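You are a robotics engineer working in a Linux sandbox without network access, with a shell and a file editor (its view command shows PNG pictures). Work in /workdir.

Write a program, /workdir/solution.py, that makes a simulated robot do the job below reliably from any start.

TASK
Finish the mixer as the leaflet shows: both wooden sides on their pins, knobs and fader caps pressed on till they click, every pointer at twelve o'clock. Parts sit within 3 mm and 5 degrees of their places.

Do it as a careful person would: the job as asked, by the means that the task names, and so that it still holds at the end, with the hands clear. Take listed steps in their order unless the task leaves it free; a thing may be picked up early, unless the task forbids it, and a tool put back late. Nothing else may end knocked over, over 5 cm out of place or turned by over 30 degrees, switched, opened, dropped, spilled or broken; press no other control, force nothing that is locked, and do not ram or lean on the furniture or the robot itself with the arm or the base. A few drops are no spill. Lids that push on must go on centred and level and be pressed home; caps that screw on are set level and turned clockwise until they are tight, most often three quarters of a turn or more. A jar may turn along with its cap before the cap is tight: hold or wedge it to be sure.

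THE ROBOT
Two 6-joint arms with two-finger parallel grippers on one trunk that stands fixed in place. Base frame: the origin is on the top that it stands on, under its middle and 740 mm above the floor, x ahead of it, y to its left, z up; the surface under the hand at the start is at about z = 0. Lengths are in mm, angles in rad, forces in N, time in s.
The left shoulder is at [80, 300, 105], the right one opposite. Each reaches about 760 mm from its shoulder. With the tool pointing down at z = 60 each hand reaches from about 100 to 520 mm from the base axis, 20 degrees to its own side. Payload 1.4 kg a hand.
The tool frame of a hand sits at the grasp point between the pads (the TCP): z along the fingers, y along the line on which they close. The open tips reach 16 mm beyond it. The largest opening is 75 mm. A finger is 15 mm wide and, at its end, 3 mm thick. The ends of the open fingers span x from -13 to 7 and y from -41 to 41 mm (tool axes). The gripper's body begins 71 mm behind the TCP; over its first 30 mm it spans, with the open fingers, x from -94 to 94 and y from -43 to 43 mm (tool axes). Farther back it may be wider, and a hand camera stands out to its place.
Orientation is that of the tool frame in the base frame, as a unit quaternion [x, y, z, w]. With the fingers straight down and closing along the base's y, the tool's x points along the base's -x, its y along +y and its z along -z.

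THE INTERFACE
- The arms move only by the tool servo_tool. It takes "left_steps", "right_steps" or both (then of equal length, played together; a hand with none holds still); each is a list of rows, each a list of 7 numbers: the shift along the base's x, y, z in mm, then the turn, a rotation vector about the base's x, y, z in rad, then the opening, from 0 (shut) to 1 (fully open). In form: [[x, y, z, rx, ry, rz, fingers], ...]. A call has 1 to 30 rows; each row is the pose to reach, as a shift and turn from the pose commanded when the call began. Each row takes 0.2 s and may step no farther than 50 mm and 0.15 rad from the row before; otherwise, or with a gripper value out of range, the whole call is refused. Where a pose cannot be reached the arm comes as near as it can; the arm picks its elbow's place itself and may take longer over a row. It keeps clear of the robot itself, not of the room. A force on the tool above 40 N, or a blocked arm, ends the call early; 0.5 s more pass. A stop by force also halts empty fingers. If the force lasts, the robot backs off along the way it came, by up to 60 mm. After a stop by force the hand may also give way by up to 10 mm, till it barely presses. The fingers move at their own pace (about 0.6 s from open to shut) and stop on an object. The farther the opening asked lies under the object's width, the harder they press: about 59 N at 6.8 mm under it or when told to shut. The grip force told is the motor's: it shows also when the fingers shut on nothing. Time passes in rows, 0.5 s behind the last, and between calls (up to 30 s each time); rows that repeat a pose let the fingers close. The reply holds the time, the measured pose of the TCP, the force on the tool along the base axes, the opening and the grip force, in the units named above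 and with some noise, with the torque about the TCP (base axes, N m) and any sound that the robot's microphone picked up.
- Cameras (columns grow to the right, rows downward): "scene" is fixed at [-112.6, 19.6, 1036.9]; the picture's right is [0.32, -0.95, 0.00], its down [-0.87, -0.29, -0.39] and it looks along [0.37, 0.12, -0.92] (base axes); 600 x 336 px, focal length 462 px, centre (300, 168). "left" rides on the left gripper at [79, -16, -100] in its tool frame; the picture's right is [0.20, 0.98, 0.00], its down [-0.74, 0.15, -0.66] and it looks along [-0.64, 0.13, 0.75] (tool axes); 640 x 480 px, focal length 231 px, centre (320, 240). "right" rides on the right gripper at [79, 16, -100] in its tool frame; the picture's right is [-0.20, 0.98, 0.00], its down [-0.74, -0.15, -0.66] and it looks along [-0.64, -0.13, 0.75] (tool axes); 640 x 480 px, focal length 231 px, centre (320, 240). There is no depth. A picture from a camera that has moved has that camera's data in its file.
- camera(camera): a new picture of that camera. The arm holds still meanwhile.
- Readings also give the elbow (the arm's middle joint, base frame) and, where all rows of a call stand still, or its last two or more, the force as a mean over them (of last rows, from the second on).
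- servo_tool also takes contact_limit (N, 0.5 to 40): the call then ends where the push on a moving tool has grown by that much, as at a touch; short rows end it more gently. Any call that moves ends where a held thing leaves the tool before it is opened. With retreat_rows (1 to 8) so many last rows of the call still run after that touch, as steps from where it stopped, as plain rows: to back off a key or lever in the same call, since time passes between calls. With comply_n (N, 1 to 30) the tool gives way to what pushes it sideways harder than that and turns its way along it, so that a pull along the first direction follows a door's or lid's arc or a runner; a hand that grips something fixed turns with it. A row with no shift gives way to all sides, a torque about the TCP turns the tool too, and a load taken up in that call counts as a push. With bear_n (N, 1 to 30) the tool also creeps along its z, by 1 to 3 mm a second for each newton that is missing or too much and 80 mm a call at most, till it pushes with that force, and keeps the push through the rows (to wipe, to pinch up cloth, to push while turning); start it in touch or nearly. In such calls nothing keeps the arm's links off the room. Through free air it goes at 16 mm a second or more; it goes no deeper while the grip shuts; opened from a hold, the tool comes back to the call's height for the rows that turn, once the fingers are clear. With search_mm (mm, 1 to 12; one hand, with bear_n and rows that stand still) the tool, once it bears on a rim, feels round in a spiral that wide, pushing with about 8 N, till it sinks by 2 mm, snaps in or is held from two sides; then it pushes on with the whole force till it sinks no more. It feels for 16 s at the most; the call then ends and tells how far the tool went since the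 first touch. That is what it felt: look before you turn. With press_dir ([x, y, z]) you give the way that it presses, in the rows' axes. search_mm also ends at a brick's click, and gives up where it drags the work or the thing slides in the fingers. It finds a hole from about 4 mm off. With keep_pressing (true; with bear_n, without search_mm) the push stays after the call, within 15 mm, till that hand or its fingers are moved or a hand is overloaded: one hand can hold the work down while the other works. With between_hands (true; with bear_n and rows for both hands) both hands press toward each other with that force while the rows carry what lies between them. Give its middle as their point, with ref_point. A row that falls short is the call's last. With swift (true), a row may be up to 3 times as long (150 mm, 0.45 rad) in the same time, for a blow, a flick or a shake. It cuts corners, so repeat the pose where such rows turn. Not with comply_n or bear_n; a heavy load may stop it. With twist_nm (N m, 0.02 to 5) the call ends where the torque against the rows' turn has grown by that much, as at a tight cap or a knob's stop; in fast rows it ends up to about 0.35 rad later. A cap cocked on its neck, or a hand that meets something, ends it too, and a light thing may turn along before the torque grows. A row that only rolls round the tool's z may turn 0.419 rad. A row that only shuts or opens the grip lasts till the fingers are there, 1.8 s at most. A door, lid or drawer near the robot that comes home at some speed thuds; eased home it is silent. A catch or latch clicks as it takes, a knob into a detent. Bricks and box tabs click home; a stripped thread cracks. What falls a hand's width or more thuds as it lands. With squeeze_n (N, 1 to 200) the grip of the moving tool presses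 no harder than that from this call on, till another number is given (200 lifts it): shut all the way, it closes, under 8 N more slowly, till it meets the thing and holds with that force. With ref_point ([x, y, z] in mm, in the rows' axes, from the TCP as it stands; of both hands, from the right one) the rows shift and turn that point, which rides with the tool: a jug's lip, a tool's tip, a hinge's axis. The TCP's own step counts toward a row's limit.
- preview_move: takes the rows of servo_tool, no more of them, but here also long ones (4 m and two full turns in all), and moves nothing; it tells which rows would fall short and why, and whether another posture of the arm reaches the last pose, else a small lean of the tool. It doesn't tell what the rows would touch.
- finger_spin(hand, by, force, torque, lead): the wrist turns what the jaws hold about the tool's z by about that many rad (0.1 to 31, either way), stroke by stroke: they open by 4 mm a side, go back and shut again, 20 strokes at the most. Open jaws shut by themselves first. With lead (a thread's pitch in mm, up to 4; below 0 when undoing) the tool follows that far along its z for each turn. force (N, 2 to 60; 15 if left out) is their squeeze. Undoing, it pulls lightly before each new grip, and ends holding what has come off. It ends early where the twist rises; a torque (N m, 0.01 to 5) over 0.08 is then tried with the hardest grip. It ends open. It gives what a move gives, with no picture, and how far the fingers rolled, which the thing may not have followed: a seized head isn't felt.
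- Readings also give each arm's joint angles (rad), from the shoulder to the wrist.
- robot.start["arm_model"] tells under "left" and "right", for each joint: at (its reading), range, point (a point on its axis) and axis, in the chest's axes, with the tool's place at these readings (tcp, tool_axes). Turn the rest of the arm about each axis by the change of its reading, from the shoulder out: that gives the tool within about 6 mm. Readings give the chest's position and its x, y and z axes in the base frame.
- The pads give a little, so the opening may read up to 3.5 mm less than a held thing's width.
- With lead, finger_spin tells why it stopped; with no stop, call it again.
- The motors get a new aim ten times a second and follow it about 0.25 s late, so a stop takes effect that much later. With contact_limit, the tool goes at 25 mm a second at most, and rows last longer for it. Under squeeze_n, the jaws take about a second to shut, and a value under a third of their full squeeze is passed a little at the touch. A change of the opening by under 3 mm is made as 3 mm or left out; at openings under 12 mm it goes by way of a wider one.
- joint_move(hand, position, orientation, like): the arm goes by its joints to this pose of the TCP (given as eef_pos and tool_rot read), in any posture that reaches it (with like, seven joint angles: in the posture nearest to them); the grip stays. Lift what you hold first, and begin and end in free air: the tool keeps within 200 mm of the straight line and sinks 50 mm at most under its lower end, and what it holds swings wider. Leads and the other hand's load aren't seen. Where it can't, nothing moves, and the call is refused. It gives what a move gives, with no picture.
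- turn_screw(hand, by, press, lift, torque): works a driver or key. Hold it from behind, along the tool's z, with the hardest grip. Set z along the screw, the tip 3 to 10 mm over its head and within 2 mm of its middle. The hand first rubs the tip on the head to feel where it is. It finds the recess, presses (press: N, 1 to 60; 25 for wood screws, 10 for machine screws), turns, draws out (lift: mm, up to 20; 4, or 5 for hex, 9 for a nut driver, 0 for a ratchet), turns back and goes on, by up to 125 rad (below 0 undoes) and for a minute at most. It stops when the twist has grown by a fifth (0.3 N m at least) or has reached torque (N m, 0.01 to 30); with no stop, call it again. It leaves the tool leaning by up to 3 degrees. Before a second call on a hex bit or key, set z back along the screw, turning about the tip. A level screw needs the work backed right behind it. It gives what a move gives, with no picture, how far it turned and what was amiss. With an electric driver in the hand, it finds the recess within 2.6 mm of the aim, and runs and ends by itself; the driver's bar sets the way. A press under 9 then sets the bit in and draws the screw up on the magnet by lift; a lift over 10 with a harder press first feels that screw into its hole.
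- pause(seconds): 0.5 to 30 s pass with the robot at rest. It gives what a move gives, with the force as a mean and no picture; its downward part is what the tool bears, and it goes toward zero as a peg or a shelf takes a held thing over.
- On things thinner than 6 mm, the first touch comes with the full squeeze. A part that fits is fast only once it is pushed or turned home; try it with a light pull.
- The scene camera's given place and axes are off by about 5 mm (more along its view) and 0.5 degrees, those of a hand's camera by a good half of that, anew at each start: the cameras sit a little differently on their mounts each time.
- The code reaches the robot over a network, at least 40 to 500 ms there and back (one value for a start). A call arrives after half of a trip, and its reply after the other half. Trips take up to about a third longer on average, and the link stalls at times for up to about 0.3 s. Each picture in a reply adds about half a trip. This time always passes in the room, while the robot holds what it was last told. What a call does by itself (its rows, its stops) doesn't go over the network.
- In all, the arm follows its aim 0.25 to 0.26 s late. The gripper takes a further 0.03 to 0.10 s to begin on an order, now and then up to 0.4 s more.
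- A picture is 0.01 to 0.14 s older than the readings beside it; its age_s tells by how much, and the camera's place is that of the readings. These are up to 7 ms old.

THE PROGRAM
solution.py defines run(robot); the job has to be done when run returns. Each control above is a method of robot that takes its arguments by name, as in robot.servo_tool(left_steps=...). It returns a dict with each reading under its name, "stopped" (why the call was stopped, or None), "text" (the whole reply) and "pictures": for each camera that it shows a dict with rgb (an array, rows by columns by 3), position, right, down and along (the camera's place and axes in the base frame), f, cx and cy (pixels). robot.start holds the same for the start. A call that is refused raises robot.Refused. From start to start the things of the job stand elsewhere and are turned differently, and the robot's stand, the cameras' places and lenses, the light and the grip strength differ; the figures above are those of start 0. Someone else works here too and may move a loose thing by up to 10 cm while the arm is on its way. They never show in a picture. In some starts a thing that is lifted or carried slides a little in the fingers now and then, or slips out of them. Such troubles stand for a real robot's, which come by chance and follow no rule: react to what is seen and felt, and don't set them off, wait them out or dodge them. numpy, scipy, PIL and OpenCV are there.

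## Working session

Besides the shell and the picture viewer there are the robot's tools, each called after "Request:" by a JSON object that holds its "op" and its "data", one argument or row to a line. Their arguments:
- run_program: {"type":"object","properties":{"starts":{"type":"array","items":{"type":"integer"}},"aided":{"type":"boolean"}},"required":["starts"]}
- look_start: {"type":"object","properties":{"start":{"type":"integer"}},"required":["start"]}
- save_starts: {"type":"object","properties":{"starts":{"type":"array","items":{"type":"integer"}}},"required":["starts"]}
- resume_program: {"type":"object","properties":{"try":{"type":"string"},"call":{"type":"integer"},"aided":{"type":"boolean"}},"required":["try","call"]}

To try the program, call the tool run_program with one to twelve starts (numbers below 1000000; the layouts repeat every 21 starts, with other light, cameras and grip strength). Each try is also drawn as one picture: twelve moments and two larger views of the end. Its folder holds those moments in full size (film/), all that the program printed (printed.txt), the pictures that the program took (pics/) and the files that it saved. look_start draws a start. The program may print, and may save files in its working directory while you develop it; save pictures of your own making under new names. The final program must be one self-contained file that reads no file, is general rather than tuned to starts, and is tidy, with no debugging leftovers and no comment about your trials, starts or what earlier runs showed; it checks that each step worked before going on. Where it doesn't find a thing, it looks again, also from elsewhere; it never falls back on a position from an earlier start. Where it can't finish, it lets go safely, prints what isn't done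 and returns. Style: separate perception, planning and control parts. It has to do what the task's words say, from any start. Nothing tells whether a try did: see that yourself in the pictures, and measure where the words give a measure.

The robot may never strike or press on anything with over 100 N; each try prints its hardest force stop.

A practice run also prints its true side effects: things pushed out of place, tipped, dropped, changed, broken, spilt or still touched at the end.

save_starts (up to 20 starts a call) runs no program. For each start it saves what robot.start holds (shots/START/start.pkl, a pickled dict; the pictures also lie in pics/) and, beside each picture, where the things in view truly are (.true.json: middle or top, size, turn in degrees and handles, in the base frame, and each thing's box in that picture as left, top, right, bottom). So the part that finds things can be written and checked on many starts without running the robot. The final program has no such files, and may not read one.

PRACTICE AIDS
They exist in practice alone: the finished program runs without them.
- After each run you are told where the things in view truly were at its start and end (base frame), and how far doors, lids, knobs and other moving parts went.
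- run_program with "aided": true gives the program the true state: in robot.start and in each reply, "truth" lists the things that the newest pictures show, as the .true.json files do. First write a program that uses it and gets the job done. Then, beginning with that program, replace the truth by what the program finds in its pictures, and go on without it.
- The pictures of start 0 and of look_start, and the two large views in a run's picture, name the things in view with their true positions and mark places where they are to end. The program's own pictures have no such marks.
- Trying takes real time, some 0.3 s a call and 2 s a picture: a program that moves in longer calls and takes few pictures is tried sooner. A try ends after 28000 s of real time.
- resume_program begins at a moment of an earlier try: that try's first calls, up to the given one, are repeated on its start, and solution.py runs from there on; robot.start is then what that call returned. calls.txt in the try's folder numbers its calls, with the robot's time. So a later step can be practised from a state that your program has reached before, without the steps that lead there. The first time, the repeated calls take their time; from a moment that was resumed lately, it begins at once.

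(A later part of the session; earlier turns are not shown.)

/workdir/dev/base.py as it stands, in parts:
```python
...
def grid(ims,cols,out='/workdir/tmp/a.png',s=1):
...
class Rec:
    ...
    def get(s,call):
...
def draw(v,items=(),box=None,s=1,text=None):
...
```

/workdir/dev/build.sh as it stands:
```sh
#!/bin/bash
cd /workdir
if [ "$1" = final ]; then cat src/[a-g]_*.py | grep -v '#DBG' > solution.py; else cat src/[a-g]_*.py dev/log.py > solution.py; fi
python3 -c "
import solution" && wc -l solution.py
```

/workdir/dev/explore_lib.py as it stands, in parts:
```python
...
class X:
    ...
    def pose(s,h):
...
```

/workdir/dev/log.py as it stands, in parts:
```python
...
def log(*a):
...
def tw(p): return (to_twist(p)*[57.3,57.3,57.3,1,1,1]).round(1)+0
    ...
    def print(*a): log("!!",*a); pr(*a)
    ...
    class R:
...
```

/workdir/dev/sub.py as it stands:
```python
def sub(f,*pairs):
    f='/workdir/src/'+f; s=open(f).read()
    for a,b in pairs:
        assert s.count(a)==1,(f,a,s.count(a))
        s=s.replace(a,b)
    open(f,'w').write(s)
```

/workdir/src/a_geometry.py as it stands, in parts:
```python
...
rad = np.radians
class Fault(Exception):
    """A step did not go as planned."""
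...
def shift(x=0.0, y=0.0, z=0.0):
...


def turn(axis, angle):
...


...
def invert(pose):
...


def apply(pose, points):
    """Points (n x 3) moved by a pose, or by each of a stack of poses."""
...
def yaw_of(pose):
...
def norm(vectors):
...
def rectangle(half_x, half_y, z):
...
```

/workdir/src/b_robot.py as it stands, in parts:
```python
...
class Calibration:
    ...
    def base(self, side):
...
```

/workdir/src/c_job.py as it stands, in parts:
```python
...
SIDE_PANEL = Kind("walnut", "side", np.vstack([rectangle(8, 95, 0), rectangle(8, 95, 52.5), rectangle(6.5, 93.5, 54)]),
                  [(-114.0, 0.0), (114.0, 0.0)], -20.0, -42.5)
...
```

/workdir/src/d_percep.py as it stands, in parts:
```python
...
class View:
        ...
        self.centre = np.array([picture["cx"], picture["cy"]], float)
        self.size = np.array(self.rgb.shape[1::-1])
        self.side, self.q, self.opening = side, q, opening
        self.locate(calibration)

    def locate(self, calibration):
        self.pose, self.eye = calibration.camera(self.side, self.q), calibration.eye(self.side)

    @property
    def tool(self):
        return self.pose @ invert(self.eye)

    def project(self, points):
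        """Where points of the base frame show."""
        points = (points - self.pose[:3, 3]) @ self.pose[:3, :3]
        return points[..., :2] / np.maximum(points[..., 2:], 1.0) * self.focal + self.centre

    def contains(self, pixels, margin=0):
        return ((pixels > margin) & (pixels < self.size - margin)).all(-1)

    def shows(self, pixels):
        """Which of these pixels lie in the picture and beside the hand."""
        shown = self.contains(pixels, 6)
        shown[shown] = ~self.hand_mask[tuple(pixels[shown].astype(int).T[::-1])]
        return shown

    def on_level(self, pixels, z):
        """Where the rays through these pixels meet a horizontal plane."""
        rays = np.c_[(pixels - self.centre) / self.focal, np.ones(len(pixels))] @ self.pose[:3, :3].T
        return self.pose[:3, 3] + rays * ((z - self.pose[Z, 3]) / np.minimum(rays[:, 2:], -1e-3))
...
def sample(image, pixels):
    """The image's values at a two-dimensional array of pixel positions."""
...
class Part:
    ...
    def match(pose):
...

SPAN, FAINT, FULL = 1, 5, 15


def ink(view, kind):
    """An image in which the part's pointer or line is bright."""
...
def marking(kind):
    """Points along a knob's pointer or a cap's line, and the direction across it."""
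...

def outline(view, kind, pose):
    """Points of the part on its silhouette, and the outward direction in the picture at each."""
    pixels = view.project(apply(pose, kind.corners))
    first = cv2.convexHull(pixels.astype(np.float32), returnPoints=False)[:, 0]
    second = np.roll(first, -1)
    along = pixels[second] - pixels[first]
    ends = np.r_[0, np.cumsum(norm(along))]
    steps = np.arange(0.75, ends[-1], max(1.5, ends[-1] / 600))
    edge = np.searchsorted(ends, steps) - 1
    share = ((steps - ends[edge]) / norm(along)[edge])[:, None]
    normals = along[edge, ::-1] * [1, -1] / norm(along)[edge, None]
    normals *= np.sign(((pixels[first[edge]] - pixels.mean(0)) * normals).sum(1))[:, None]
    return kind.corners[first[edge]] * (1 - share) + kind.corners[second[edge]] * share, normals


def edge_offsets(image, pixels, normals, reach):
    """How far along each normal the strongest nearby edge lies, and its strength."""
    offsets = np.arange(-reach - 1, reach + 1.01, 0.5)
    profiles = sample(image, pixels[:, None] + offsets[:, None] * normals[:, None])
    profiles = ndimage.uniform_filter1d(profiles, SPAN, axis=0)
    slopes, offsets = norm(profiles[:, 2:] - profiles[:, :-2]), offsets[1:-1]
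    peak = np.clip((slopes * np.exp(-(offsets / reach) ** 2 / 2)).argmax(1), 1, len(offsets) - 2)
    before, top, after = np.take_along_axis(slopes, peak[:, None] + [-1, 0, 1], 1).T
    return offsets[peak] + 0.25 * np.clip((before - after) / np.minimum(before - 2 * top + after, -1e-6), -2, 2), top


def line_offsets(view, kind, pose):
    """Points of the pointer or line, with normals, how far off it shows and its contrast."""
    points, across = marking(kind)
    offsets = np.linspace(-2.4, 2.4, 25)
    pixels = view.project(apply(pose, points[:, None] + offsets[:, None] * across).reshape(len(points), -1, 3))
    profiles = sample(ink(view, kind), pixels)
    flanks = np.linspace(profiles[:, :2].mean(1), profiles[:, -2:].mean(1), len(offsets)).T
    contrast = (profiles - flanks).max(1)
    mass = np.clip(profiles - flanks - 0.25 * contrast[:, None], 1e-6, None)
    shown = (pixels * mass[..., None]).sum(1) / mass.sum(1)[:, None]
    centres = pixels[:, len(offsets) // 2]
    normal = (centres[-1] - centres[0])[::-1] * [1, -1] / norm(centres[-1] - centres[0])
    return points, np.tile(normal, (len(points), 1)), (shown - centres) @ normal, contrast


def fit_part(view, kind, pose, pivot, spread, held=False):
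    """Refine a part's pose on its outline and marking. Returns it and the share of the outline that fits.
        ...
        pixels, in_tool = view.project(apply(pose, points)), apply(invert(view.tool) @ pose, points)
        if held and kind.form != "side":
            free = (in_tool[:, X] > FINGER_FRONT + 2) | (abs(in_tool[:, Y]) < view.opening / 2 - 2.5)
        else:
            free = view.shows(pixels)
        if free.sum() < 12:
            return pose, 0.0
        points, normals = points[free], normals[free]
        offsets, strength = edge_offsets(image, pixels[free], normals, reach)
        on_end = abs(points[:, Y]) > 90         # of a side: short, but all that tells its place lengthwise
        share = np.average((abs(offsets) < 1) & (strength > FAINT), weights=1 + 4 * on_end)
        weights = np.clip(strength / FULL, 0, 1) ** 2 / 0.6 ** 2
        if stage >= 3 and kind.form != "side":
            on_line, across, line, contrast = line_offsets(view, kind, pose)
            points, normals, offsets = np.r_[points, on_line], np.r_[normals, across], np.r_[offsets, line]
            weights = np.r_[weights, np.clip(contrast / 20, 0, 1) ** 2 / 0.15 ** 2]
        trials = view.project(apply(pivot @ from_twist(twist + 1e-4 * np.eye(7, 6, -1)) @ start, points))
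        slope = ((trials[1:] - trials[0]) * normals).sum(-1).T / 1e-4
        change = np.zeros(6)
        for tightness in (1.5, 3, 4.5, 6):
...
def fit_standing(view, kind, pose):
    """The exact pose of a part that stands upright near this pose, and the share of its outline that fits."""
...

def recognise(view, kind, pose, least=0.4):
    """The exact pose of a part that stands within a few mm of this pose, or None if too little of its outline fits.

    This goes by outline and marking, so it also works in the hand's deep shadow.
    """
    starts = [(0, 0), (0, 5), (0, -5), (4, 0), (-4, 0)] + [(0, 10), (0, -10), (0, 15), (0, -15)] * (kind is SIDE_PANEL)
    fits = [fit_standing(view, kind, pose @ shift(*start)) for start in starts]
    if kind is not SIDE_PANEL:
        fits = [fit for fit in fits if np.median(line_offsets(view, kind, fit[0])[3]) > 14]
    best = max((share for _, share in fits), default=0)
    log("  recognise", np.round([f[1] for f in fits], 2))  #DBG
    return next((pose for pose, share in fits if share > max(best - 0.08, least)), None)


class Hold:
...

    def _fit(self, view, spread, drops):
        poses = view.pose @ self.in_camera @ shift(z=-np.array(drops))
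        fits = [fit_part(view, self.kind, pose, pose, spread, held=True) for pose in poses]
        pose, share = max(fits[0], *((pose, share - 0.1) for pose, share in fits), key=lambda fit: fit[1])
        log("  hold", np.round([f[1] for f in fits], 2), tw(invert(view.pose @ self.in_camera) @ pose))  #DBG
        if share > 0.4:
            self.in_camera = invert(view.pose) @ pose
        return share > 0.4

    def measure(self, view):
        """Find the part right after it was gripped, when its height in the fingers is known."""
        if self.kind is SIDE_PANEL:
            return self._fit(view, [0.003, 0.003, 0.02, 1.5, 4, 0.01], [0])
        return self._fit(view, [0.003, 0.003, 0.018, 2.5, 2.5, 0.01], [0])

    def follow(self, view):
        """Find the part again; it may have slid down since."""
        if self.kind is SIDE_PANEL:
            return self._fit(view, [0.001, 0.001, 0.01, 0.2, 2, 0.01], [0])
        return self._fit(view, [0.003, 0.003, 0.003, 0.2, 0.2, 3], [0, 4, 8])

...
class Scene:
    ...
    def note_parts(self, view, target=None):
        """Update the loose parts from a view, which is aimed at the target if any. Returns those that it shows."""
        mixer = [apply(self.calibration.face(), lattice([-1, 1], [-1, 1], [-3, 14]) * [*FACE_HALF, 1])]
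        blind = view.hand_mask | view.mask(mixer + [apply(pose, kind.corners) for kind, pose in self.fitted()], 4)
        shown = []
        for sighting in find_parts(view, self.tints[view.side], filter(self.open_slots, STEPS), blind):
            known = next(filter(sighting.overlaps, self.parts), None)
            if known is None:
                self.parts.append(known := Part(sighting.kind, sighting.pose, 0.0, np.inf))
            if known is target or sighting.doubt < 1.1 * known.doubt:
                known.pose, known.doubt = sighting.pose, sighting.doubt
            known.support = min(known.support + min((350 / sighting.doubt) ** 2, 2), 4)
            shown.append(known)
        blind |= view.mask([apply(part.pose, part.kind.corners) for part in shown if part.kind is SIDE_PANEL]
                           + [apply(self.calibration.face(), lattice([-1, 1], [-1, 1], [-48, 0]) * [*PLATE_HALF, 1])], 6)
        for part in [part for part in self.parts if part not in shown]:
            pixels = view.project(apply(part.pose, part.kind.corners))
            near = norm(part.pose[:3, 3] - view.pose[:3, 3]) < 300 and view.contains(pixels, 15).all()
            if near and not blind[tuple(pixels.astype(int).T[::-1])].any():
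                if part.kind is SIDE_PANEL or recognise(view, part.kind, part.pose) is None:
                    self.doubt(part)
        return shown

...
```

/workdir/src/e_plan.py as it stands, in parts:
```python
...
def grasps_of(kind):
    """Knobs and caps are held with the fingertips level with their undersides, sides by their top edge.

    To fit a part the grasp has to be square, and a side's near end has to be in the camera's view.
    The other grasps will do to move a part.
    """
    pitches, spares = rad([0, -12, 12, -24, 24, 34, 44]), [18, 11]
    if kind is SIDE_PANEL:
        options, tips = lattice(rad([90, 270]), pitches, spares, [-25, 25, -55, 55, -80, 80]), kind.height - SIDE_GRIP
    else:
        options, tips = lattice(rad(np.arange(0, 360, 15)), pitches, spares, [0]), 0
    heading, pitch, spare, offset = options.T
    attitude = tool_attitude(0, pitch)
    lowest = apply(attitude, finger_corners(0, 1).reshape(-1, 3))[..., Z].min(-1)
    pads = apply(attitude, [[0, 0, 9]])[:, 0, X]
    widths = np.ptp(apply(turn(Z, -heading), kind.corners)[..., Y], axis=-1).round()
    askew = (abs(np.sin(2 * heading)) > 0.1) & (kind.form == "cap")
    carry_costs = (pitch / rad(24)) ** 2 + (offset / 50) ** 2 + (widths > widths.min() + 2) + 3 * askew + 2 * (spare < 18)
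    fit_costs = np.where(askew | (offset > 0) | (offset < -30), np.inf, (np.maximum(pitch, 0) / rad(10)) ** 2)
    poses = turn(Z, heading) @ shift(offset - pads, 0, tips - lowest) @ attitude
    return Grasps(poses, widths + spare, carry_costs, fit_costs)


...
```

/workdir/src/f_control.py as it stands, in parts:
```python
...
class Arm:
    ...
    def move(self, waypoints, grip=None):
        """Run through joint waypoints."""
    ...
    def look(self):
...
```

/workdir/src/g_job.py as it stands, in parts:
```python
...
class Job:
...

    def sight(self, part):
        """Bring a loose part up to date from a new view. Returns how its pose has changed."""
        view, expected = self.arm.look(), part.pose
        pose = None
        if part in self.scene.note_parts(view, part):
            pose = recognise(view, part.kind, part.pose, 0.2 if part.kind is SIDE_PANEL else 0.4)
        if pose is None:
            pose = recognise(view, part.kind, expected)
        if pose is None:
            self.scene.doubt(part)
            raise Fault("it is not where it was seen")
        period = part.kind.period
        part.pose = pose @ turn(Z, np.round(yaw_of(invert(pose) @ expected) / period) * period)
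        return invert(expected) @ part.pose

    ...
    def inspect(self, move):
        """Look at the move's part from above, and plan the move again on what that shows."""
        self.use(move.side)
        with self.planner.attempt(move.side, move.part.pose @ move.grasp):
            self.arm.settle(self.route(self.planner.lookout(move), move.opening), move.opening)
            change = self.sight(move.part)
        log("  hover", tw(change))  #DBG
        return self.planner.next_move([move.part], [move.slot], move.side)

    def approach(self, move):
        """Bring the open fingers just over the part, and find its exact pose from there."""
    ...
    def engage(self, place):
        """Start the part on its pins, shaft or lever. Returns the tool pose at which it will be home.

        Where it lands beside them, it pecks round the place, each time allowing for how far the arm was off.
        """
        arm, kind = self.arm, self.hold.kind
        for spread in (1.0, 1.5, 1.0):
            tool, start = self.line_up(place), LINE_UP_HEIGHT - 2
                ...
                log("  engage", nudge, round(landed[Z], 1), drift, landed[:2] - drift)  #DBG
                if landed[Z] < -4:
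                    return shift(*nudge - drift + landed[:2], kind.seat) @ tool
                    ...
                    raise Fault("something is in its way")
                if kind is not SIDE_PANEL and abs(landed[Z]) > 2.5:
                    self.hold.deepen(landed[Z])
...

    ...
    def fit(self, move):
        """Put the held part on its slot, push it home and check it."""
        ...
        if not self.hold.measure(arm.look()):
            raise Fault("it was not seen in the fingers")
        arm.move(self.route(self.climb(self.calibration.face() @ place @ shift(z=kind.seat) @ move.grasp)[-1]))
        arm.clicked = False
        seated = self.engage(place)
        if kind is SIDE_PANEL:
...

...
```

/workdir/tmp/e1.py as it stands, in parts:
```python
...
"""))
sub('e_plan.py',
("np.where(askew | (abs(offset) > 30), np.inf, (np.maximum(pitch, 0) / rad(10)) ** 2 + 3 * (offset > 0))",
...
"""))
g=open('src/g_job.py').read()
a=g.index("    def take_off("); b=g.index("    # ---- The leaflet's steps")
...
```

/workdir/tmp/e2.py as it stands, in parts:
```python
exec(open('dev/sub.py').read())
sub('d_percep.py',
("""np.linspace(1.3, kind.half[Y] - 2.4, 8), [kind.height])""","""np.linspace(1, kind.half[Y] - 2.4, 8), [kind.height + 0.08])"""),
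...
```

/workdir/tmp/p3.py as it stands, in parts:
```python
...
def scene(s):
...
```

```bash
cd /workdir; cat tmp/d4.py; cat tmp/d1.py; cat tmp/d2.py; cat tmp/p3.py; cat tmp/v7.py
```

```text
exec(open('/workdir/dev/base.py').read())
C=pickle.load(open('tmp/crops.pkl','rb'))
def mk(dd): v=View.__new__(View); v.__dict__.update(dd); return v
def line(v,kind,pose):
    points,across=marking(kind); offsets=np.linspace(-2.4,2.4,25)
    px=v.project(apply(pose,points[:,None]+offsets[:,None]*across).reshape(len(points),-1,3)); p=sample(ink(v,kind),px).mean(0)
    mid=p[10:15].mean(); fl=max(p[:5].mean(),p[-5:].mean()); return mid-fl,(mid-fl)/(max(abs(mid),abs(fl))+10)
rng=np.random.default_rng(0)
for SPAN,FAINT,FULL in ((1,5,15),(3,3.5,12),(5,3,10)):
    P=[];N=[]
    for i,(run,c,k,p,col,ok,what,d) in enumerate(C):
        good=ok or (run=='024_start54' and c!=507); v=mk(d); kind=STEPS[k]
        if good and i%2 and run!='024_start54': continue
        q,s=fit_standing(v,kind,p if col is None else col); (P if good else N).append((s,*line(v,kind,q),k,c))
        if good and i%4==0:
            a=rng.uniform(0,6.3); q,s=fit_standing(v,kind,p@shift(30*np.cos(a),30*np.sin(a))); N.append((s,*line(v,kind,q),k,-c))
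    P=np.array(P);N=np.array(N); print(SPAN,len(P),len(N)); print(' pos share',np.sort(P[:,0])[:10],'abs',np.sort(P[:,1])[:10],'rel',np.sort(P[:,2])[:10]); print(' neg');print(N[np.argsort(-N[:,0])[:9]].T)
    print(P[np.argsort(P[:,2])[:9]].T)
# all sightings: (run, call, kind index, expected pose, accepted)
exec(open('/workdir/dev/base.py').read())
import re; out=[]
for f in sorted(glob.glob('runs/*/rec.pkl')):
    run=f.split('/')[1]
    if not ('019'<=run[:3]<='024' or run[:3]>'026'): continue
    R=Rec(run); cur=None
    for l in open(f'runs/{run}/log.txt'):
        if m:=re.match(r'(\d+) (\w+ \w+) [LR] at \[\s*(\S+)\s+(\S+?)\s*\]',l): cur=[[k.name for k in STEPS].index(m[2]),np.array([float(m[3]),float(m[4])])]
        if m:=re.match(r'(\d+)\s+-> [LR] at \[\s*(\S+)\s+(\S+?)\s*\]',l): cur[1]=np.array([float(m[2]),float(m[3])])
        if cur and (' hover' in l or ' close' in l or 'not where' in l):
            c=int(l.split()[0]); ps=[p for k,p,_,_ in R.rec[c]['parts'] if k==cur[0]] if c in R.rec else []
            if ps: out.append((run,c,cur[0],min(ps,key=lambda p:norm(p[:2,3]-cur[1])),'not where' not in l,l.split()[1]))
pickle.dump(out,open('tmp/sights.pkl','wb')); print(len(out),[(o[0],o[1],o[2]) for o in out if not o[4]])
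# cache small crops for the knob and cap sightings
exec(open('/workdir/dev/base.py').read())
S=pickle.load(open('tmp/sights.pkl','rb')); Rs={}; out=[]
def crop(v,pt,r=80):
    hm=v.hand_mask; x,y=v.project(pt[None])[0].astype(int); x0,y0=int(np.clip(x-r,0,640-2*r)),int(np.clip(y-r,0,480-2*r))
    v.rgb=v.rgb[y0:y0+2*r,x0:x0+2*r].copy(); v.centre=v.centre-[x0,y0]; v.size=np.array([2*r,2*r]); v.__dict__['hand_mask']=hm[y0:y0+2*r,x0:x0+2*r].copy(); return v.__dict__
for run,c,k,p,ok,what in S:
    if k==0: continue
    R=Rs.setdefault(run,None) or Rec(run); Rs[run]=R; v,sc=R.get(c)
    part=min([q for q in sc.parts if q.kind is STEPS[k]],key=lambda q:norm(q.pose[:2,3]-p[:2,3]))
    f=[q for q in find_parts(v,sc.tints[v.side],[STEPS[k]],v.hand_mask) if q.overlaps(part)]
    out.append((run,c,k,p,f[0].pose if f else None,ok,what,crop(v,p[:3,3]+[0,0,8])))
pickle.dump(out,open('tmp/crops.pkl','wb'))
exec(open('/workdir/dev/base.py').read())
L=pickle.load(open('tmp/layouts.pkl','rb')); SC=pickle.load(open('tmp/scenes.pkl','rb'))
def scene(s):
    cal=Calibration(); sc=Scene(cal); m=L[s][0]; cal.set_mixer(shift(*m['centre'])@turn(Z,rad(m['yaw'])))
    for t in L[s]:
        for k in STEPS:
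            if t['name'].split()[0]==k.colour and t['name'].split()[-1] in ('knob','cap','panel'): sc.parts.append(Part(k,shift(*t['centre'][:2])@turn(Z,rad(t['yaw'])),4,200))
    g=lattice(np.arange(0,200,3),np.arange(-210,210,3)); P=np.c_[g[:,0]+505,g[:,1]+m['centre'][1]-15,25+g[:,0]*1.25]
    for p in sc.parts: P=P[solid_distance(P*[1,1,0],p.pose,p.kind.half)>25]
    sc.tints={}; sc.tints={1:1}; globals().update(seen_through=lambda v,t,p:np.zeros(len(p))); sc.map_clutter(P,[type("V",(),dict(side=1))])
    for sl,y in zip(sc.slots[-5:],[-30,-55,-40,-62,-36]): sl.y=y
    return cal,sc
if __name__=='__main__':
  for s in map(int,sys.argv[1:]):
    cal,sc=scene(s); pl=Planner(sc); pl.sides=[sd for sd in (1,-1) if len(pl.calibration_postures(sd))]; t0=time.time(); out=[]; side=1; q=parked(1); vias=0; worst=99
    for k in STEPS:
        for n in range(12):
            if not sc.candidates(k): break
            mv=pl.next_move(sc.candidates(k),sc.open_slots(k),side)
            if mv is None: out.append(f'FAIL({k.name} {[p.pose[:2,3].round().tolist() for p in sc.candidates(k)]})'); break
            if mv.side!=side: q=parked(mv.side)
            side=mv.side; pitch=round(np.degrees(np.arcsin(-mv.grasp[Z,X])))
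            out.append(f"{k.colour[0]}{'L' if side>0 else 'R'}{'*' if mv.place is not None else ''}{mv.cost:.0f}"+(f'/{pitch}' if pitch else ''))
            a=pl.above(side,mv.part.pose@mv.grasp,CARRY_HEIGHT,mv.opening)
            goal=mv.place if mv.place is not None else cal.face()@shift(mv.slot.x,mv.slot.y,k.seat)@turn(Z,mv.flip)
            b=pl.above(side,goal@mv.grasp,CARRY_HEIGHT-goal[Z,3],20); assert min(joint_margin(a),joint_margin(b))>0.02
            load=apply(invert(mv.grasp),lattice([-1,1],np.linspace(-1,1,5),[0])*k.half)
            r1=pl.route(side,q,a,mv.opening,NO_LOAD); sc.parts.remove(mv.part); r2=pl.route(side,a,b,16,load); vias+=len(r1)+len(r2)-2
            for st,r,ld in ((q,r1,load[:0]),(a,r2,load)):
                Q=np.vstack([np.linspace(x,y,20) for x,y in zip([st]+r,r)]); g=pl.clearance(side,Q,20,ld); worst=min(worst,g.min()); g.min()<5 and print("  tight",k.name,len(r),len(ld),g[::3].round(),st,r[-1])
            q=b
            if mv.place is None: mv.slot.filled=True
            else: mv.part.pose=mv.place; sc.parts.append(mv.part)
    print(s,pl.sides,f"{time.time()-t0:.0f}s vias {vias} gap {worst:.0f}:"," ".join(o for o in out if "*" in o or "FAIL" in o or float(o[2:].split("/")[0])>4),flush=True)
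exec(open('/workdir/dev/base.py').read())
ims=[]
for a in sys.argv[1:]:
    run,cs=a.split(':'); R=Rec(run)
    for c in map(int,cs.split(',')):
        c=min(R.rec,key=lambda k:abs(k-c)); v,sc=R.get(c); it=[(p.kind,p.pose,(0,255,0)) for p in sc.loose()]
        if v.hold: it=[(v.hold[0],v.pose@v.hold[1],(255,0,255))]
        ims.append(draw(v,it))
grid(ims,3 if len(ims)>4 else 2)
```

```bash
cd /workdir; python3 - <<'E'
import glob,re
for f in sorted(glob.glob('runs/02[0-4]*/log.txt')):
    L=open(f).read().split('\n'); cur=''
    for i,l in enumerate(L):
        if re.match(r'\d+ \w+ \w+ [LR] at',l): cur=' '.join(l.split()[1:3])
        if '->' in l: op=l[l.index('pitch'):]
        if ' hold ' in l:
            v=[float(x) for x in re.findall(r'-?\d+\.?\d*',l[l.rfind('['):])]
            if abs(v[5])>1.8:
                nxt=[re.sub(' +',' ',x) for x in L[i+1:i+8] if 'engage' in x or 'hold' in x][:2]
                print(f[5:-8],cur,op[:18],re.sub(' +',' ',l),'||',[re.sub(r'\[.*?\]','',x) for x in nxt])
E
grep -h engage runs/024*/log.txt | sed 's/.*engage \[[^]]*\] //' | awk '{print int($1+100.5)-100}' | sort -n | uniq -c | tr '\n' ';'
```

```text
024_start50 white cap pitch 0 open 42 co 482 hold [0.5 0.5 0.7] [ -0.2 0. 0. -0.4 1.3 -10.7] || ['484 hold  ', '486 hold  ']
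024_start50 white cap pitch 0 open 42 co 484 hold [0.8 0.7 0.8] [ 0. 0. 0. 0. 0. -7.3] || ['486 hold  ']
024_start50 white cap pitch 0 open 42 co 486 hold [0.4 0.5 0.7] [ 0. 0. 0. 0. 0. -7.6] || []
024_start54 white cap pitch 0 open 42 co 487 hold [0.5 0.4 0.7] [ 0. 0. 0. 0. -0.1 -13.8] || ['489 hold  ', '490 engage  -10.9  ']
024_start54 white cap pitch 0 open 42 co 489 hold [0.5 0.6 0.6] [ 0. 0. 0. 0. 0. -5.6] || ['490 engage  -10.9  ']
024_start56 white cap pitch 0 open 42 co 409 hold [0.6 0.6 0.5] [-0.1 0. 0. 0. 0.3 2. ] || ['410 engage  -4.2  ']
      1 -11;      4 -10;     16 -9;     17 -8;     39 -7;     36 -6;     61 -5;     24 -4;      4 -3;     15 -1;     26 0;      3 1;      2 2;      4 3;      2 4;      2 5;
```

```bash
cd /workdir; cat > tmp/v9.py <<'E'
exec(open('/workdir/dev/base.py').read())
ims=[]
for a in sys.argv[1:]:
    run,cs=a.split(':'); R=Rec(run)
    for c in map(int,cs.split(',')):
        c=min(R.rec,key=lambda k:abs(k-c)); v,sc=R.get(c)
        k,p=v.hold[0],v.pose@v.hold[1]; x,y=v.project(p[None,:3,3])[0]
        ims.append(draw(v,[(k,p,(255,0,255))],(x,y-10,55),3))
grid(ims,4)
E
python3 tmp/v9.py 024_start50:478,482,484,486 024_start54:483,487,489,492; grep -E '^4(7[0-9]|8[0-9])' runs/024_start50/log.txt | cut -c1-150
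```

```text
471   recognise [1.  1.  1.  0.6 1. ]
471   hover [ 0.   0.   1.1 -0.5 -2.3  0. ]
471   -> L at [339. 213.] pitch 0 open 42 cost 1.3 slot -82 
475   recognise [0.9 0.9 0.9]
475   recognise []
475   recognise [0.9 0.9 0.9]
475   close 1 [0.  0.  0.3 0.  0.  0. ]
476   down [-0.3  0.   0.2 -0.3  1.6  0.4] h -0.4
477   grip 23.4
479   hold [0.9] [ 0.   0.  -0.1  1.3  0.3  0. ]
482   face 58 [ 0.   0.1 -0.1  0.6 -0.6  0. ]
482   hold [0.5 0.5 0.7] [ -0.2   0.    0.   -0.4   1.3 -10.7]
482   lined up [ 0.3  0.  -0.3  0.7  2.1 11.7]
484   face 61 [ 0.   0.3  0.1 -1.   0.5 -0.7]
484   hold [0.8 0.7 0.8] [ 0.   0.   0.   0.   0.  -7.3]
484   lined up [-0.1  0.1  0.1 -0.1 -0.3  6.2]
486   face 65 [ 0.1  0.   0.1 -0.6  0.6 -0.2]
486   hold [0.4 0.5 0.7] [ 0.   0.   0.   0.   0.  -7.6]
486   lined up [-0.2 -0.2  0.3 -1.8  0.   9.3]
486 !! white cap: it could not be lined up
```

View /workdir/tmp/a.png

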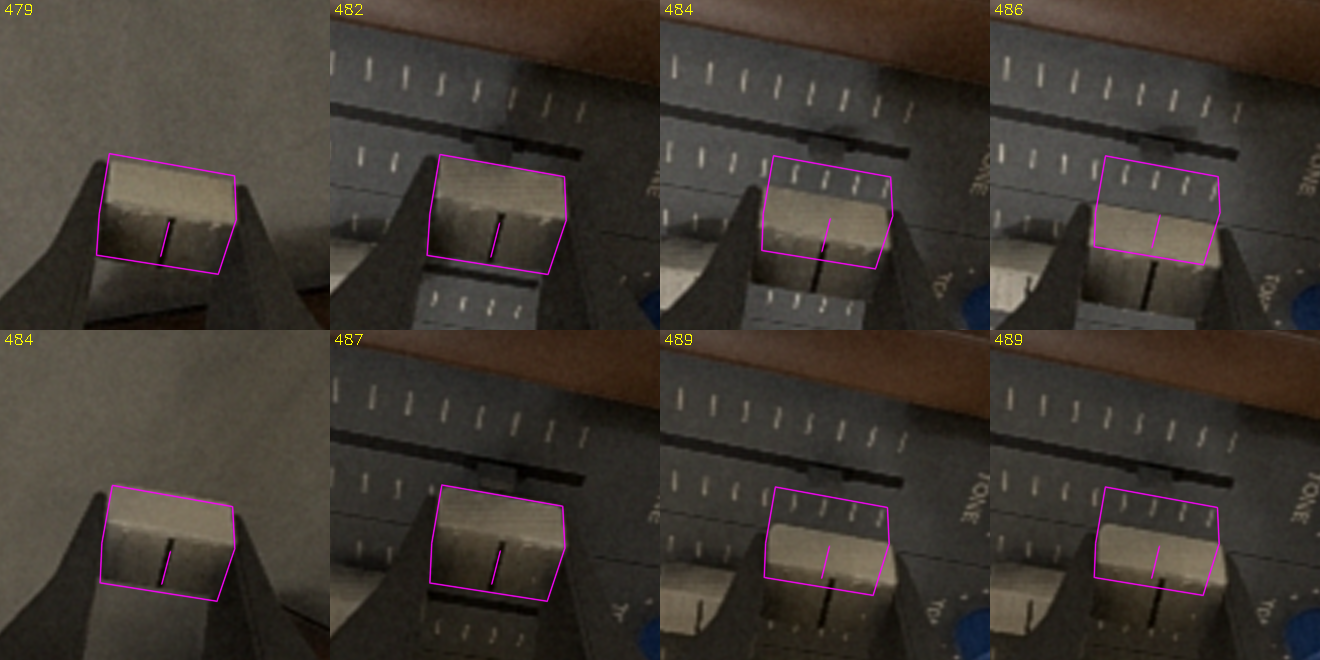

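```bash
cd /workdir; cp -r src tmp/src_024; cat > tmp/s1.py <<'E'
exec(open('dev/sub.py').read())
sub('d_percep.py',
('''SPAN, FAINT, FULL = 1, 5, 15

''','''FAINT_EDGE, CLEAR_EDGE = 3.3, 11.0      # in grey levels a pixel
SIDE_TOP = rectangle(7.5, 94.5, 53.5)

'''),
('''def outline(view, kind, pose):
    """Points of the part on its silhouette, and the outward direction in the picture at each."""
    pixels = view.project(apply(pose, kind.corners))
''','''def contour(view, corners, pose):
    """Points of a convex body on its silhouette, and the outward direction in the picture at each."""
    pixels = view.project(apply(pose, corners))
'''),
('''    return kind.corners[first[edge]] * (1 - share) + kind.corners[second[edge]] * share, normals


def edge_offsets(image, pixels, normals, reach):
    """How far along each normal the strongest nearby edge lies, and its strength."""
''','''    return corners[first[edge]] * (1 - share) + corners[second[edge]] * share, normals


def outline(view, kind, pose):
    """A part's contour; for a side, that of its top face too."""
    bodies = [kind.corners] + [SIDE_TOP] * (kind is SIDE_PANEL)
    return map(np.vstack, zip(*(contour(view, corners, pose) for corners in bodies)))


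def edge_offsets(image, pixels, normals, reach, span):
    """How far along each normal the strongest nearby edge lies, and its strength, over a span of neighbours."""
'''),
('profiles, SPAN, axis=0','profiles, span, axis=0'),
('''def line_offsets(view, kind, pose):
    """Points of the pointer or line, with normals, how far off it shows and its contrast."""
    points, across = marking(kind)
    offsets = np.linspace(-2.4, 2.4, 25)
    pixels = view.project(apply(pose, points[:, None] + offsets[:, None] * across).reshape(len(points), -1, 3))
    profiles = sample(ink(view, kind), pixels)
    flanks = np.linspace(profiles[:, :2].mean(1), profiles[:, -2:].mean(1), len(offsets)).T
''','''def line_profiles(view, kind, pose):
    """Rows of pixel positions that cross the pointer or line, and the ink at each."""
    points, across = marking(kind)
    crossings = points[:, None] + np.linspace(-2.4, 2.4, 25)[:, None] * across
    pixels = view.project(apply(pose, crossings))
    return pixels, sample(ink(view, kind), pixels)


def shows_marking(view, kind, pose):
    """Whether the pointer or line is where it belongs. A side has none."""
    if kind is SIDE_PANEL:
        return True
    profile = line_profiles(view, kind, pose)[1].mean(0)
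    middle, flank = profile[10:15].mean(), max(profile[:5].mean(), profile[-5:].mean())
    return middle - flank > 0.09 * (max(abs(middle), abs(flank)) + 10)


def line_offsets(view, kind, pose):
    """Points of the pointer or line, with normals, how far off it shows and its contrast."""
    pixels, profiles = line_profiles(view, kind, pose)
    flanks = np.linspace(profiles[:, :2].mean(1), profiles[:, -2:].mean(1), profiles.shape[1]).T
'''),
('''    centres = pixels[:, len(offsets) // 2]
''','''    centres = pixels[:, profiles.shape[1] // 2]
'''),
('''    return points, np.tile(normal, (len(points), 1)), (shown''','''    return marking(kind)[0], np.tile(normal, (len(centres), 1)), (shown'''),
('pixels[free], normals, reach)','pixels[free], normals, reach, 5 if kind is SIDE_PANEL else 3)'),
('strength > FAINT)','strength > FAINT_EDGE)'),
('strength / FULL,','strength / CLEAR_EDGE,'),
('''def recognise(view, kind, pose, least=0.4):
    """The exact pose of a part that stands within a few mm of this pose, or None if too little of its outline fits.

    This goes by outline and marking, so it also works in the hand's deep shadow.
    """''','''def recognise(view, kind, guesses, least=0.4):
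    """The exact pose of a part that stands within a few mm of a guess, or None if too little of its outline fits.

    The likeliest guess comes first. This goes by outline and marking, so it also works in the hand's deep shadow.
    """'''),
('''    fits = [fit_standing(view, kind, pose @ shift(*start)) for start in starts]
    if kind is not SIDE_PANEL:
        fits = [fit for fit in fits if np.median(line_offsets(view, kind, fit[0])[3]) > 14]
''','''    fits = [fit_standing(view, kind, guess @ shift(*start)) for start in starts for guess in guesses]
    fits = [(pose, share) for pose, share in fits if shows_marking(view, kind, pose)]
'''),
('''    def _fit(self, view, spread, drops):
        poses = view.pose @ self.in_camera @ shift(z=-np.array(drops))
        fits = [fit_part(view, self.kind, pose, pose, spread, held=True) for pose in poses]
        pose, share = max(fits[0], *((pose, share - 0.1) for pose, share in fits), key=lambda fit: fit[1])
        log("  hold", np.round([f[1] for f in fits], 2), tw(invert(view.pose @ self.in_camera) @ pose))  #DBG
        if share > 0.4:
            self.in_camera = invert(view.pose) @ pose
        return share > 0.4
''','''    @property
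    def twist(self):
        """How far the part is turned in the fingers from how it was meant to be gripped."""
        return yaw_of(self.move.grasp @ self.in_tool)

    def _fit(self, view, spread, drop=0.0):
        guess = view.pose @ self.in_camera @ shift(z=-drop)
        pose, share = fit_part(view, self.kind, guess, guess, spread, held=True)
        seen = share > (0.25 if self.kind is SIDE_PANEL else 0.4) and shows_marking(view, self.kind, pose)
        log("  hold", [round(float(share), 2) * (1 if seen else -1)], tw(invert(view.pose @ self.in_camera) @ pose))  #DBG
        if seen:
            self.in_camera = invert(view.pose) @ pose
        return seen
'''),
('''[0.003, 0.003, 0.02, 1.5, 4, 0.01], [0])
        return self._fit(view, [0.003, 0.003, 0.018, 2.5, 2.5, 0.01], [0])''','''[0.003, 0.003, 0.02, 1.5, 4, 0.01])
        return self._fit(view, [0.003, 0.003, 0.025, 2.5, 2.5, 0.01])'''),
('''[0.001, 0.001, 0.01, 0.2, 2, 0.01], [0])
        return self._fit(view, [0.003, 0.003, 0.003, 0.2, 0.2, 3], [0, 4, 8])''','''[0.001, 0.001, 0.01, 0.2, 2, 0.01])
        turning = 0.018 if self.kind.form == "knob" else 0.003
        return any(self._fit(view, [0.003, 0.003, turning, 0.2, 0.2, 3], drop) for drop in (0, 5))'''),
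('recognise(view, part.kind, part.pose) is None','recognise(view, part.kind, [part.pose]) is None'),
)
sub('e_plan.py',
('rad(np.arange(0, 360, 15)), pitches','rad(np.arange(0, 360, 22.5)), pitches'),
('''    The other grasps will do to move a part.
''','''    The other grasps will do to move a part. A knob is gripped on its ribs or right between them, lest it turns.
'''),
)
sub('g_job.py',
('''    def sight(self, part):
        """Bring a loose part up to date from a new view. Returns how its pose has changed."""
        view, expected = self.arm.look(), part.pose
        pose = None
        if part in self.scene.note_parts(view, part):
            pose = recognise(view, part.kind, part.pose, 0.2 if part.kind is SIDE_PANEL else 0.4)
        if pose is None:
            pose = recognise(view, part.kind, expected)
        if pose is None:''','''    def sight(self, part, again=False):
        """Bring a loose part up to date from a new view. Returns how its pose has changed."""
        view, expected = self.arm.look(), part.pose
        if part in self.scene.note_parts(view, part):
            guesses = [expected, part.pose] if again else [part.pose, expected]
            pose = recognise(view, part.kind, guesses, 0.25 if part.kind is SIDE_PANEL else 0.4)
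        else:
            pose = recognise(view, part.kind, [expected])
        if pose is None:'''),
('''            change = self.sight(move.part)
        log("  close", 1, tw(change))  #DBG
        if norm(change[:2, 3] * [1, 0.3 if move.kind is SIDE_PANEL else 1]) > 8 or abs(yaw_of(change)) > rad(20):
            raise Fault("it has moved")
''','''            change = self.sight(move.part, again=True)
        log("  close", 1, tw(change))  #DBG
        if norm(change[:2, 3] * [1, 0.3 if move.kind is SIDE_PANEL else 1]) > 8 or abs(yaw_of(change)) > rad(20):
            raise Fault("it has moved")
        if move.kind.form == "knob" and abs(yaw_of(change)) < rad(10):      # both looks at the pointer count
            move.part.pose = move.part.pose @ turn(Z, -0.4 * yaw_of(change))
'''),
('if landed[Z] < -4:','if landed[Z] < -2.6:'),
('abs(landed[Z]) > 2.5:','landed[Z] > 2.5:'),
('''            raise Fault("it was not seen in the fingers")
''','''            raise Fault("it was not seen in the fingers")
        if kind.form == "knob" and abs(self.hold.twist) > rad(3):
            raise Fault("it turned in the fingers")
'''),
)
E
python3 tmp/s1.py; cat tmp/k2.py; grep -n "heading\|askew" src/e_plan.py
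```

```text
exec(open('/workdir/tmp/k1.py').read().split("if __name__")[0])
rows=[]
for f in sorted(glob.glob('runs/*/rec.pkl')):
    run=f.split('/')[1]; R=Rec(run)
    for k in knob_cases(run):
        try:
            if run[:3]=='023' and abs(k['err'])>6: continue
            v,sc=R.get(k['holds'][0][0]); kind=v.hold[0]; p0=v.hold[1]
        except Exception as e: continue
        it=v.eye@p0; head=np.degrees(yaw_of(invert(it)@DOWN))
        p=v.pose@p0; q,sh=fit_part(v,kind,p,p,[0.003,0.003,0.018,2.5,2.5,0.01],True); p1=invert(v.pose)@q
        tight=np.degrees(yaw_of(invert(p0)@p1)); off=(invert(p0)@p1)[:3,3]; off=it[:3,:3]@off
        ys=[]
        for c in (k['holds'][0][0],k['holds'][-1][0]):
            v,sc=R.get(c); p=v.pose@p1; q,sh=fit_part(v,kind,p,p,[0.003,0.003,0.2,2.5,2.5,0.01],True)
            ys.append(np.degrees(yaw_of(invert(v.pose@p0)@q)))
        rows.append((run,k['kind'],k['side'],k['check'],k['pitch'],round(head),tight,*ys,k['err']+tight,k['err'],off[0],off[1],*k['down'][:6]))
pickle.dump(rows,open('tmp/knobs.pkl','wb'))
A=np.array([r[4:] for r in rows]); print(len(A))
print('std tight,loose1,loose2,total,err',A[:,2:7].std(0),'mean',A[:,2:7].mean(0)); print(np.corrcoef(A[:,2:].T)[3].round(2))
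for r in sorted(rows,key=lambda r:-abs(r[9]))[:25]: print(*r[:6],np.round(r[6:],1))
for h in range(-180,180,15):
    m=abs(wrap(A[:,1]-h,360))<7
    if m.any(): print(h,m.sum(),A[m,5].round(1))
56:    heading, pitch, spare, offset = options.T
60:    widths = np.ptp(apply(turn(Z, -heading), kind.corners)[..., Y], axis=-1).round()
61:    askew = (abs(np.sin(2 * heading)) > 0.1) & (kind.form == "cap")
62:    carry_costs = (pitch / rad(24)) ** 2 + (offset / 50) ** 2 + (widths > widths.min() + 2) + 3 * askew + 2 * (spare < 18)
63:    fit_costs = np.where(askew | (offset > 0) | (offset < -30), np.inf, (np.maximum(pitch, 0) / rad(10)) ** 2)
64:    poses = turn(Z, heading) @ shift(offset - pads, 0, tips - lowest) @ attitude
```

```bash
cd /workdir; python3 - <<'E'
exec(open('dev/sub.py').read())
sub('e_plan.py',('''    carry_costs = (pitch / rad(24)) ** 2 + (offset / 50) ** 2 + (widths > widths.min() + 2) + 3 * askew + 2 * (spare < 18)
''','''    between_ribs = abs(np.sin(4 * heading)) * (kind.form == "knob")
    carry_costs = ((pitch / rad(24)) ** 2 + (offset / 50) ** 2 + (widths > widths.min() + 2) + 3 * askew
                   + 0.5 * between_ribs + 2 * (spare < 18))
'''))
E
cat > tmp/v10.py <<'E'
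exec(open('/workdir/dev/base.py').read())
R=Rec(sys.argv[1]); P=np.array([float(x) for x in sys.argv[2].split(',')]); lo,hi=map(int,sys.argv[3].split(','))
ims=[]
for c in R.rec:
    if not lo<=c<=hi: continue
    v,sc=R.get(c); px=v.project(P[None])
    if v.shows(px)[0] and norm(P-v.pose[:3,3])<430: ims.append(draw(v,[],(*px[0],40),2,f'{c} {norm(P-v.pose[:3,3]):.0f}'))
print(len(ims)); grid(ims[:48],8)
E
python3 tmp/v10.py 024_start52 445,65,8 0,900; python3 dev/brief.py 024_start52 | cut -c1-300 | tail -22
```

```text
74
== 024_start52
105 sides [1, -1] parts [2, 4, 4, 1, 4, 1] 42
105 walnut R [340 -177] p0 34 0.2 114 h2.1 e0.0 e-4.9 P14x d-0.5,0.4,0.1 top-0.1 chk0.77 -0.8° 1.0 0.8
132 walnut L [163 -48] p0 34 1.0 -114 h2.1 e-4.7 P14x tilt1.1 d-2.6,-0.8,-0.7 top0.7 chk0.51 0.2° -0.3 0.7
181 red R [356 -275] p0 35 0.0 38 h-0.4 e-7.2 P14 d1.2,0.2,0.0 chk0.86 2.6° 0.4 -0.1
203 red R [168 -198] p-12 35 0.5 -42 h-0.2 e-9.0 P14 d0.5,-0.6,-0.3 chk0.8 3.6° -0.1 -0.4
292 blue L [348 161] p0 35 1.7 -42 h-0.2 hold[1.0][0.0, 0.0, 0.5, -2.3, 0.0, 0.0] e-0.6 e-7.3 P14 d-0.1,-0.5,0.2 chk0.91 0.3° -0.5 -0.3
357 white R [408 -378] p0 32 0.0 -42 h-0.1 e-0.9 e-1.1 e-8.2 P14 d0.2,1.0,0.9 chk0.96 -0.1° 0.3 0.2
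401 white L [281 152] p0 42 1.2 -82 h-0.4 hold[0.8][0.0, 0.0, 0.4, -2.2, 0.0, 0.0] e-0.8 e-5.4 P14 d-0.2,0.0,0.9 chk0.96 -0.2° -0.4 -0.1
424 white L [150 234] p-24 32 2.3 38 | !! white cap: the robot's body is in the way
429 white L [151 234] p0 32 5.5 38 | !! white cap: the robot's body is in the way
434 white L [151 236] p12 32 9.4 38 | !! white cap: the robot's body is in the way
439 white | text [1.43, 0.74, 0.76, 1.23, -0.15, -0.38] 32.2 right hand out of reach, approached as far as the arm can: row 9 (row 9: the arm would meet the other arm; short by 18.0 mm and 0.035 rad) | right joints allow a turn about the tool | !! white cap: the arm fell short
443 white L [151 235] p12 32 15.4 38 | !! white cap: the robot's body is in the way
450 white L [154 234] p-24 25 17.0 38 | !! white cap: the robot's body is in the way
455 white L [153 234] p0 25 22.7 38 | !! white cap: the robot's body is in the way
459 white R [152 235] p-24 42 22.2 38 RELAY h0.2 | put down [340. -200.] -0.4
497 looking around for green cap
604 green | !! green cap: it is not where it was seen
607 looking around for green cap
714 green | !! green cap: it is not where it was seen
718 end 1742.9 NoneType: None | 
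```

View /workdir/tmp/a.png

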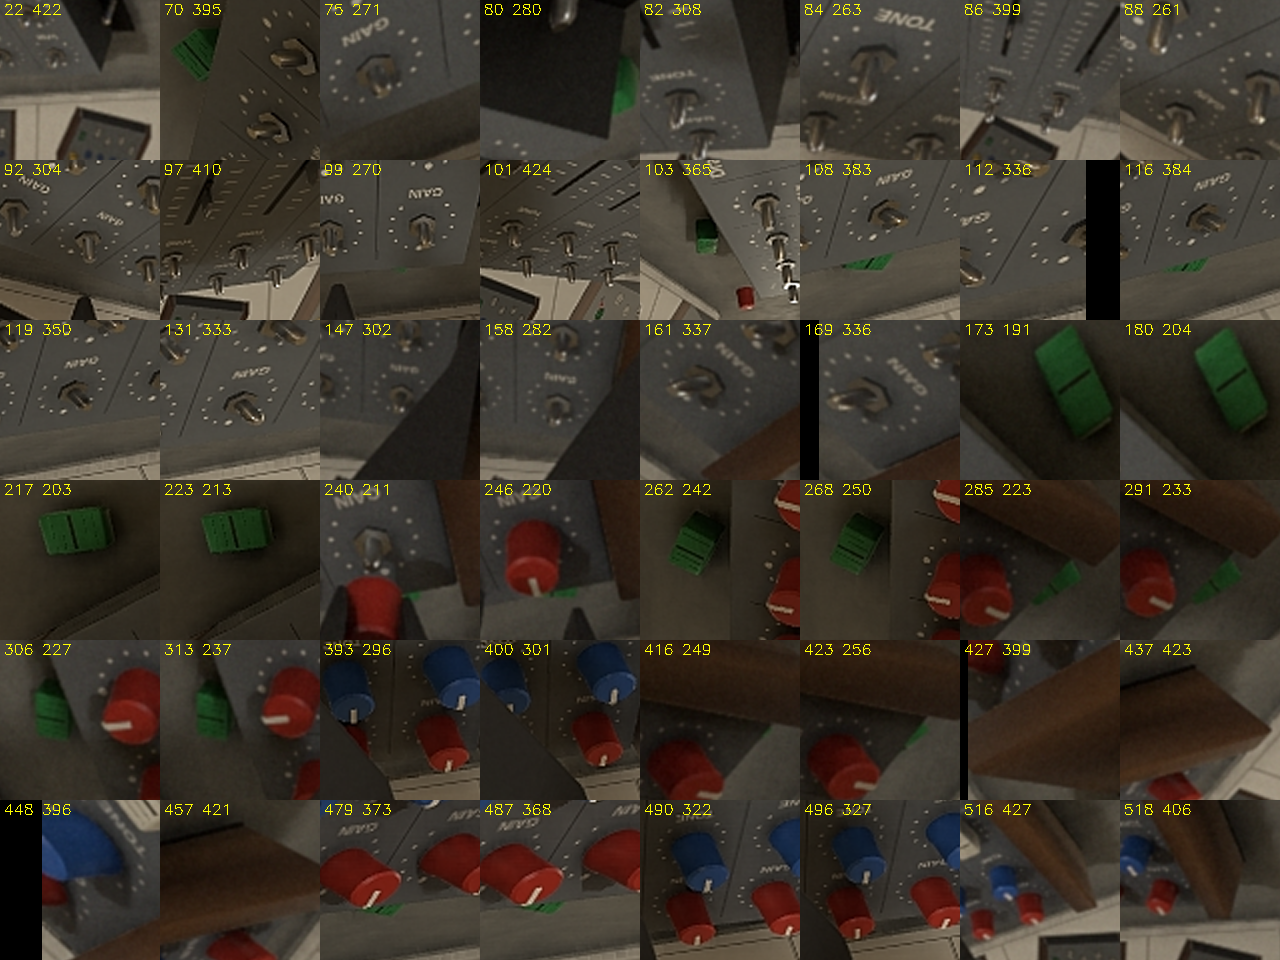

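```bash
cd /workdir; dev/build.sh; grep -n "between_ribs\|shows_marking\|again" src/*.py | cut -c1-140; grep -h "body is in the way\|meet the other" runs/02[1-4]*/log.txt | wc -l; ls tmp | tr '\n' ' ' | cut -c1-900; cat dev/exp1.py | head -60
```

```text
1866 solution.py
src/a_geometry.py:4:calibrate the arms against it, and each part is lined up with its pin, shaft or
src/d_percep.py:371:def shows_marking(view, kind, pose):
src/d_percep.py:448:    fits = [(pose, share) for pose, share in fits if shows_marking(view, kind, pose)]
src/d_percep.py:477:        seen = share > (0.25 if self.kind is SIDE_PANEL else 0.4) and shows_marking(view, self.kind, pose)
src/d_percep.py:490:        """Find the part again; it may have slid down since."""
src/e_plan.py:62:    between_ribs = abs(np.sin(4 * heading)) * (kind.form == "knob")
src/e_plan.py:64:                   + 0.5 * between_ribs + 2 * (spare < 18))
src/g_job.py:115:    def sight(self, part, again=False):
src/g_job.py:119:            guesses = [expected, part.pose] if again else [part.pose, expected]
src/g_job.py:148:        """Look at the move's part from above, and plan the move again on what that shows."""
src/g_job.py:165:            change = self.sight(move.part, again=True)
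15
a.png b.png b1.py b2.py ba.pkl ba2.pkl c1.py c2.py c9.py cal_005_start13.pkl crops.pkl d1.py d2.py d3.py d4.py d5.py e1.py e2.py e3.py e4.py exp1.py f1.py h1.py h2.py h3.py k1.py k10.py k2.py k3.py k4.py k5.py k6.py k7.py k8.py k9.py kdata.pkl kdata2.pkl knobs.pkl l1.py l2.py l3.py l4.py l5.py lay.py layouts.pkl lev.pkl m0.png m1.png m1.py m2.py montage.py n1.py o1 o1.py o1.txt o2 o2.py o2.txt p1.py p2.py p3.py p4.py p6.pkl prev.pkl q1.py q2.py q3.py q4.py q5.py r1.py r2.py r3.py s0.png s1.py scenes.pkl sights.pkl src_024 st1.py tab.py tab2.py tri.py v1.py v10.py v2.py v3.py v4.py v5.py v6.py v7.py v8.py v9.py w1.py w2.py w3.py x13.py x18.py z1.py 

def run(robot):
    job = Job(robot); start_log(job, robot)
    def truth(name, near):
        r = robot.camera(camera=job.arm.name)
        t = [t for t in r["truth"] if t["name"].startswith(name)]
        t = min(t, key=lambda t: norm(np.array(t["centre"][:2]) - near[:2])) if t else None
        return t
    try:
        job.survey()
        for kind in (STEPS[1], STEPS[3]):
            mv = job.planner.next_move(sorted(job.scene.candidates(kind), key=lambda p: norm(p.pose[:2, 3] - [330, 220]))[:1], job.scene.open_slots(kind), 1)
            mv = job.inspect(mv); job.approach(mv); arm = job.arm; part = mv.part
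            base = yaw_of(mv.grasp @ invert(DOWN)); h0 = np.floor(base / rad(45)) * rad(45) + rad(22.5)
            log("base", np.degrees(base), np.degrees(h0))
            for lateral in (0, 3):
                for dh in (0, 3, -3, 6, -6, 9, -9, 2, -2, 4, -4)[:11 if kind is STEPS[1] else 5]:
                    g = turn(Z, h0 + rad(dh) - base) @ mv.grasp
                    if joint_margin(arm.joints(part.pose @ g, 25)) < 0.03: log("EXP skip", dh); continue
                    arm.settle(arm.joints(part.pose @ g, 25)); job.sight(part)
                    tool = part.pose @ g @ shift(y=lateral * (1 if len(LOG) % 2 else -1))
                    arm.touch_down(tool)
                    a = truth(kind.colour + " mixer", part.pose[:3, 3]); e = tw(invert(tool) @ arm.tool)
                    arm.set_grip(0); op = arm.opening
                    b = truth(kind.colour + " mixer", part.pose[:3, 3])
                    arm.set_grip(mv.opening)
                    c = truth(kind.colour + " mixer", part.pose[:3, 3])
                    arm.move(arm.joints(tool, 25))
                    if a and b and c: log("EXP", kind.colour, lateral, dh, "est", round(np.degrees(yaw_of(part.pose)), 1), "tool", e[2], e[4], "yaw", a["yaw"], b["yaw"], c["yaw"], "open", op)
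            arm.move(job.climb(arm.tool))
    finally: end_log(job)
```

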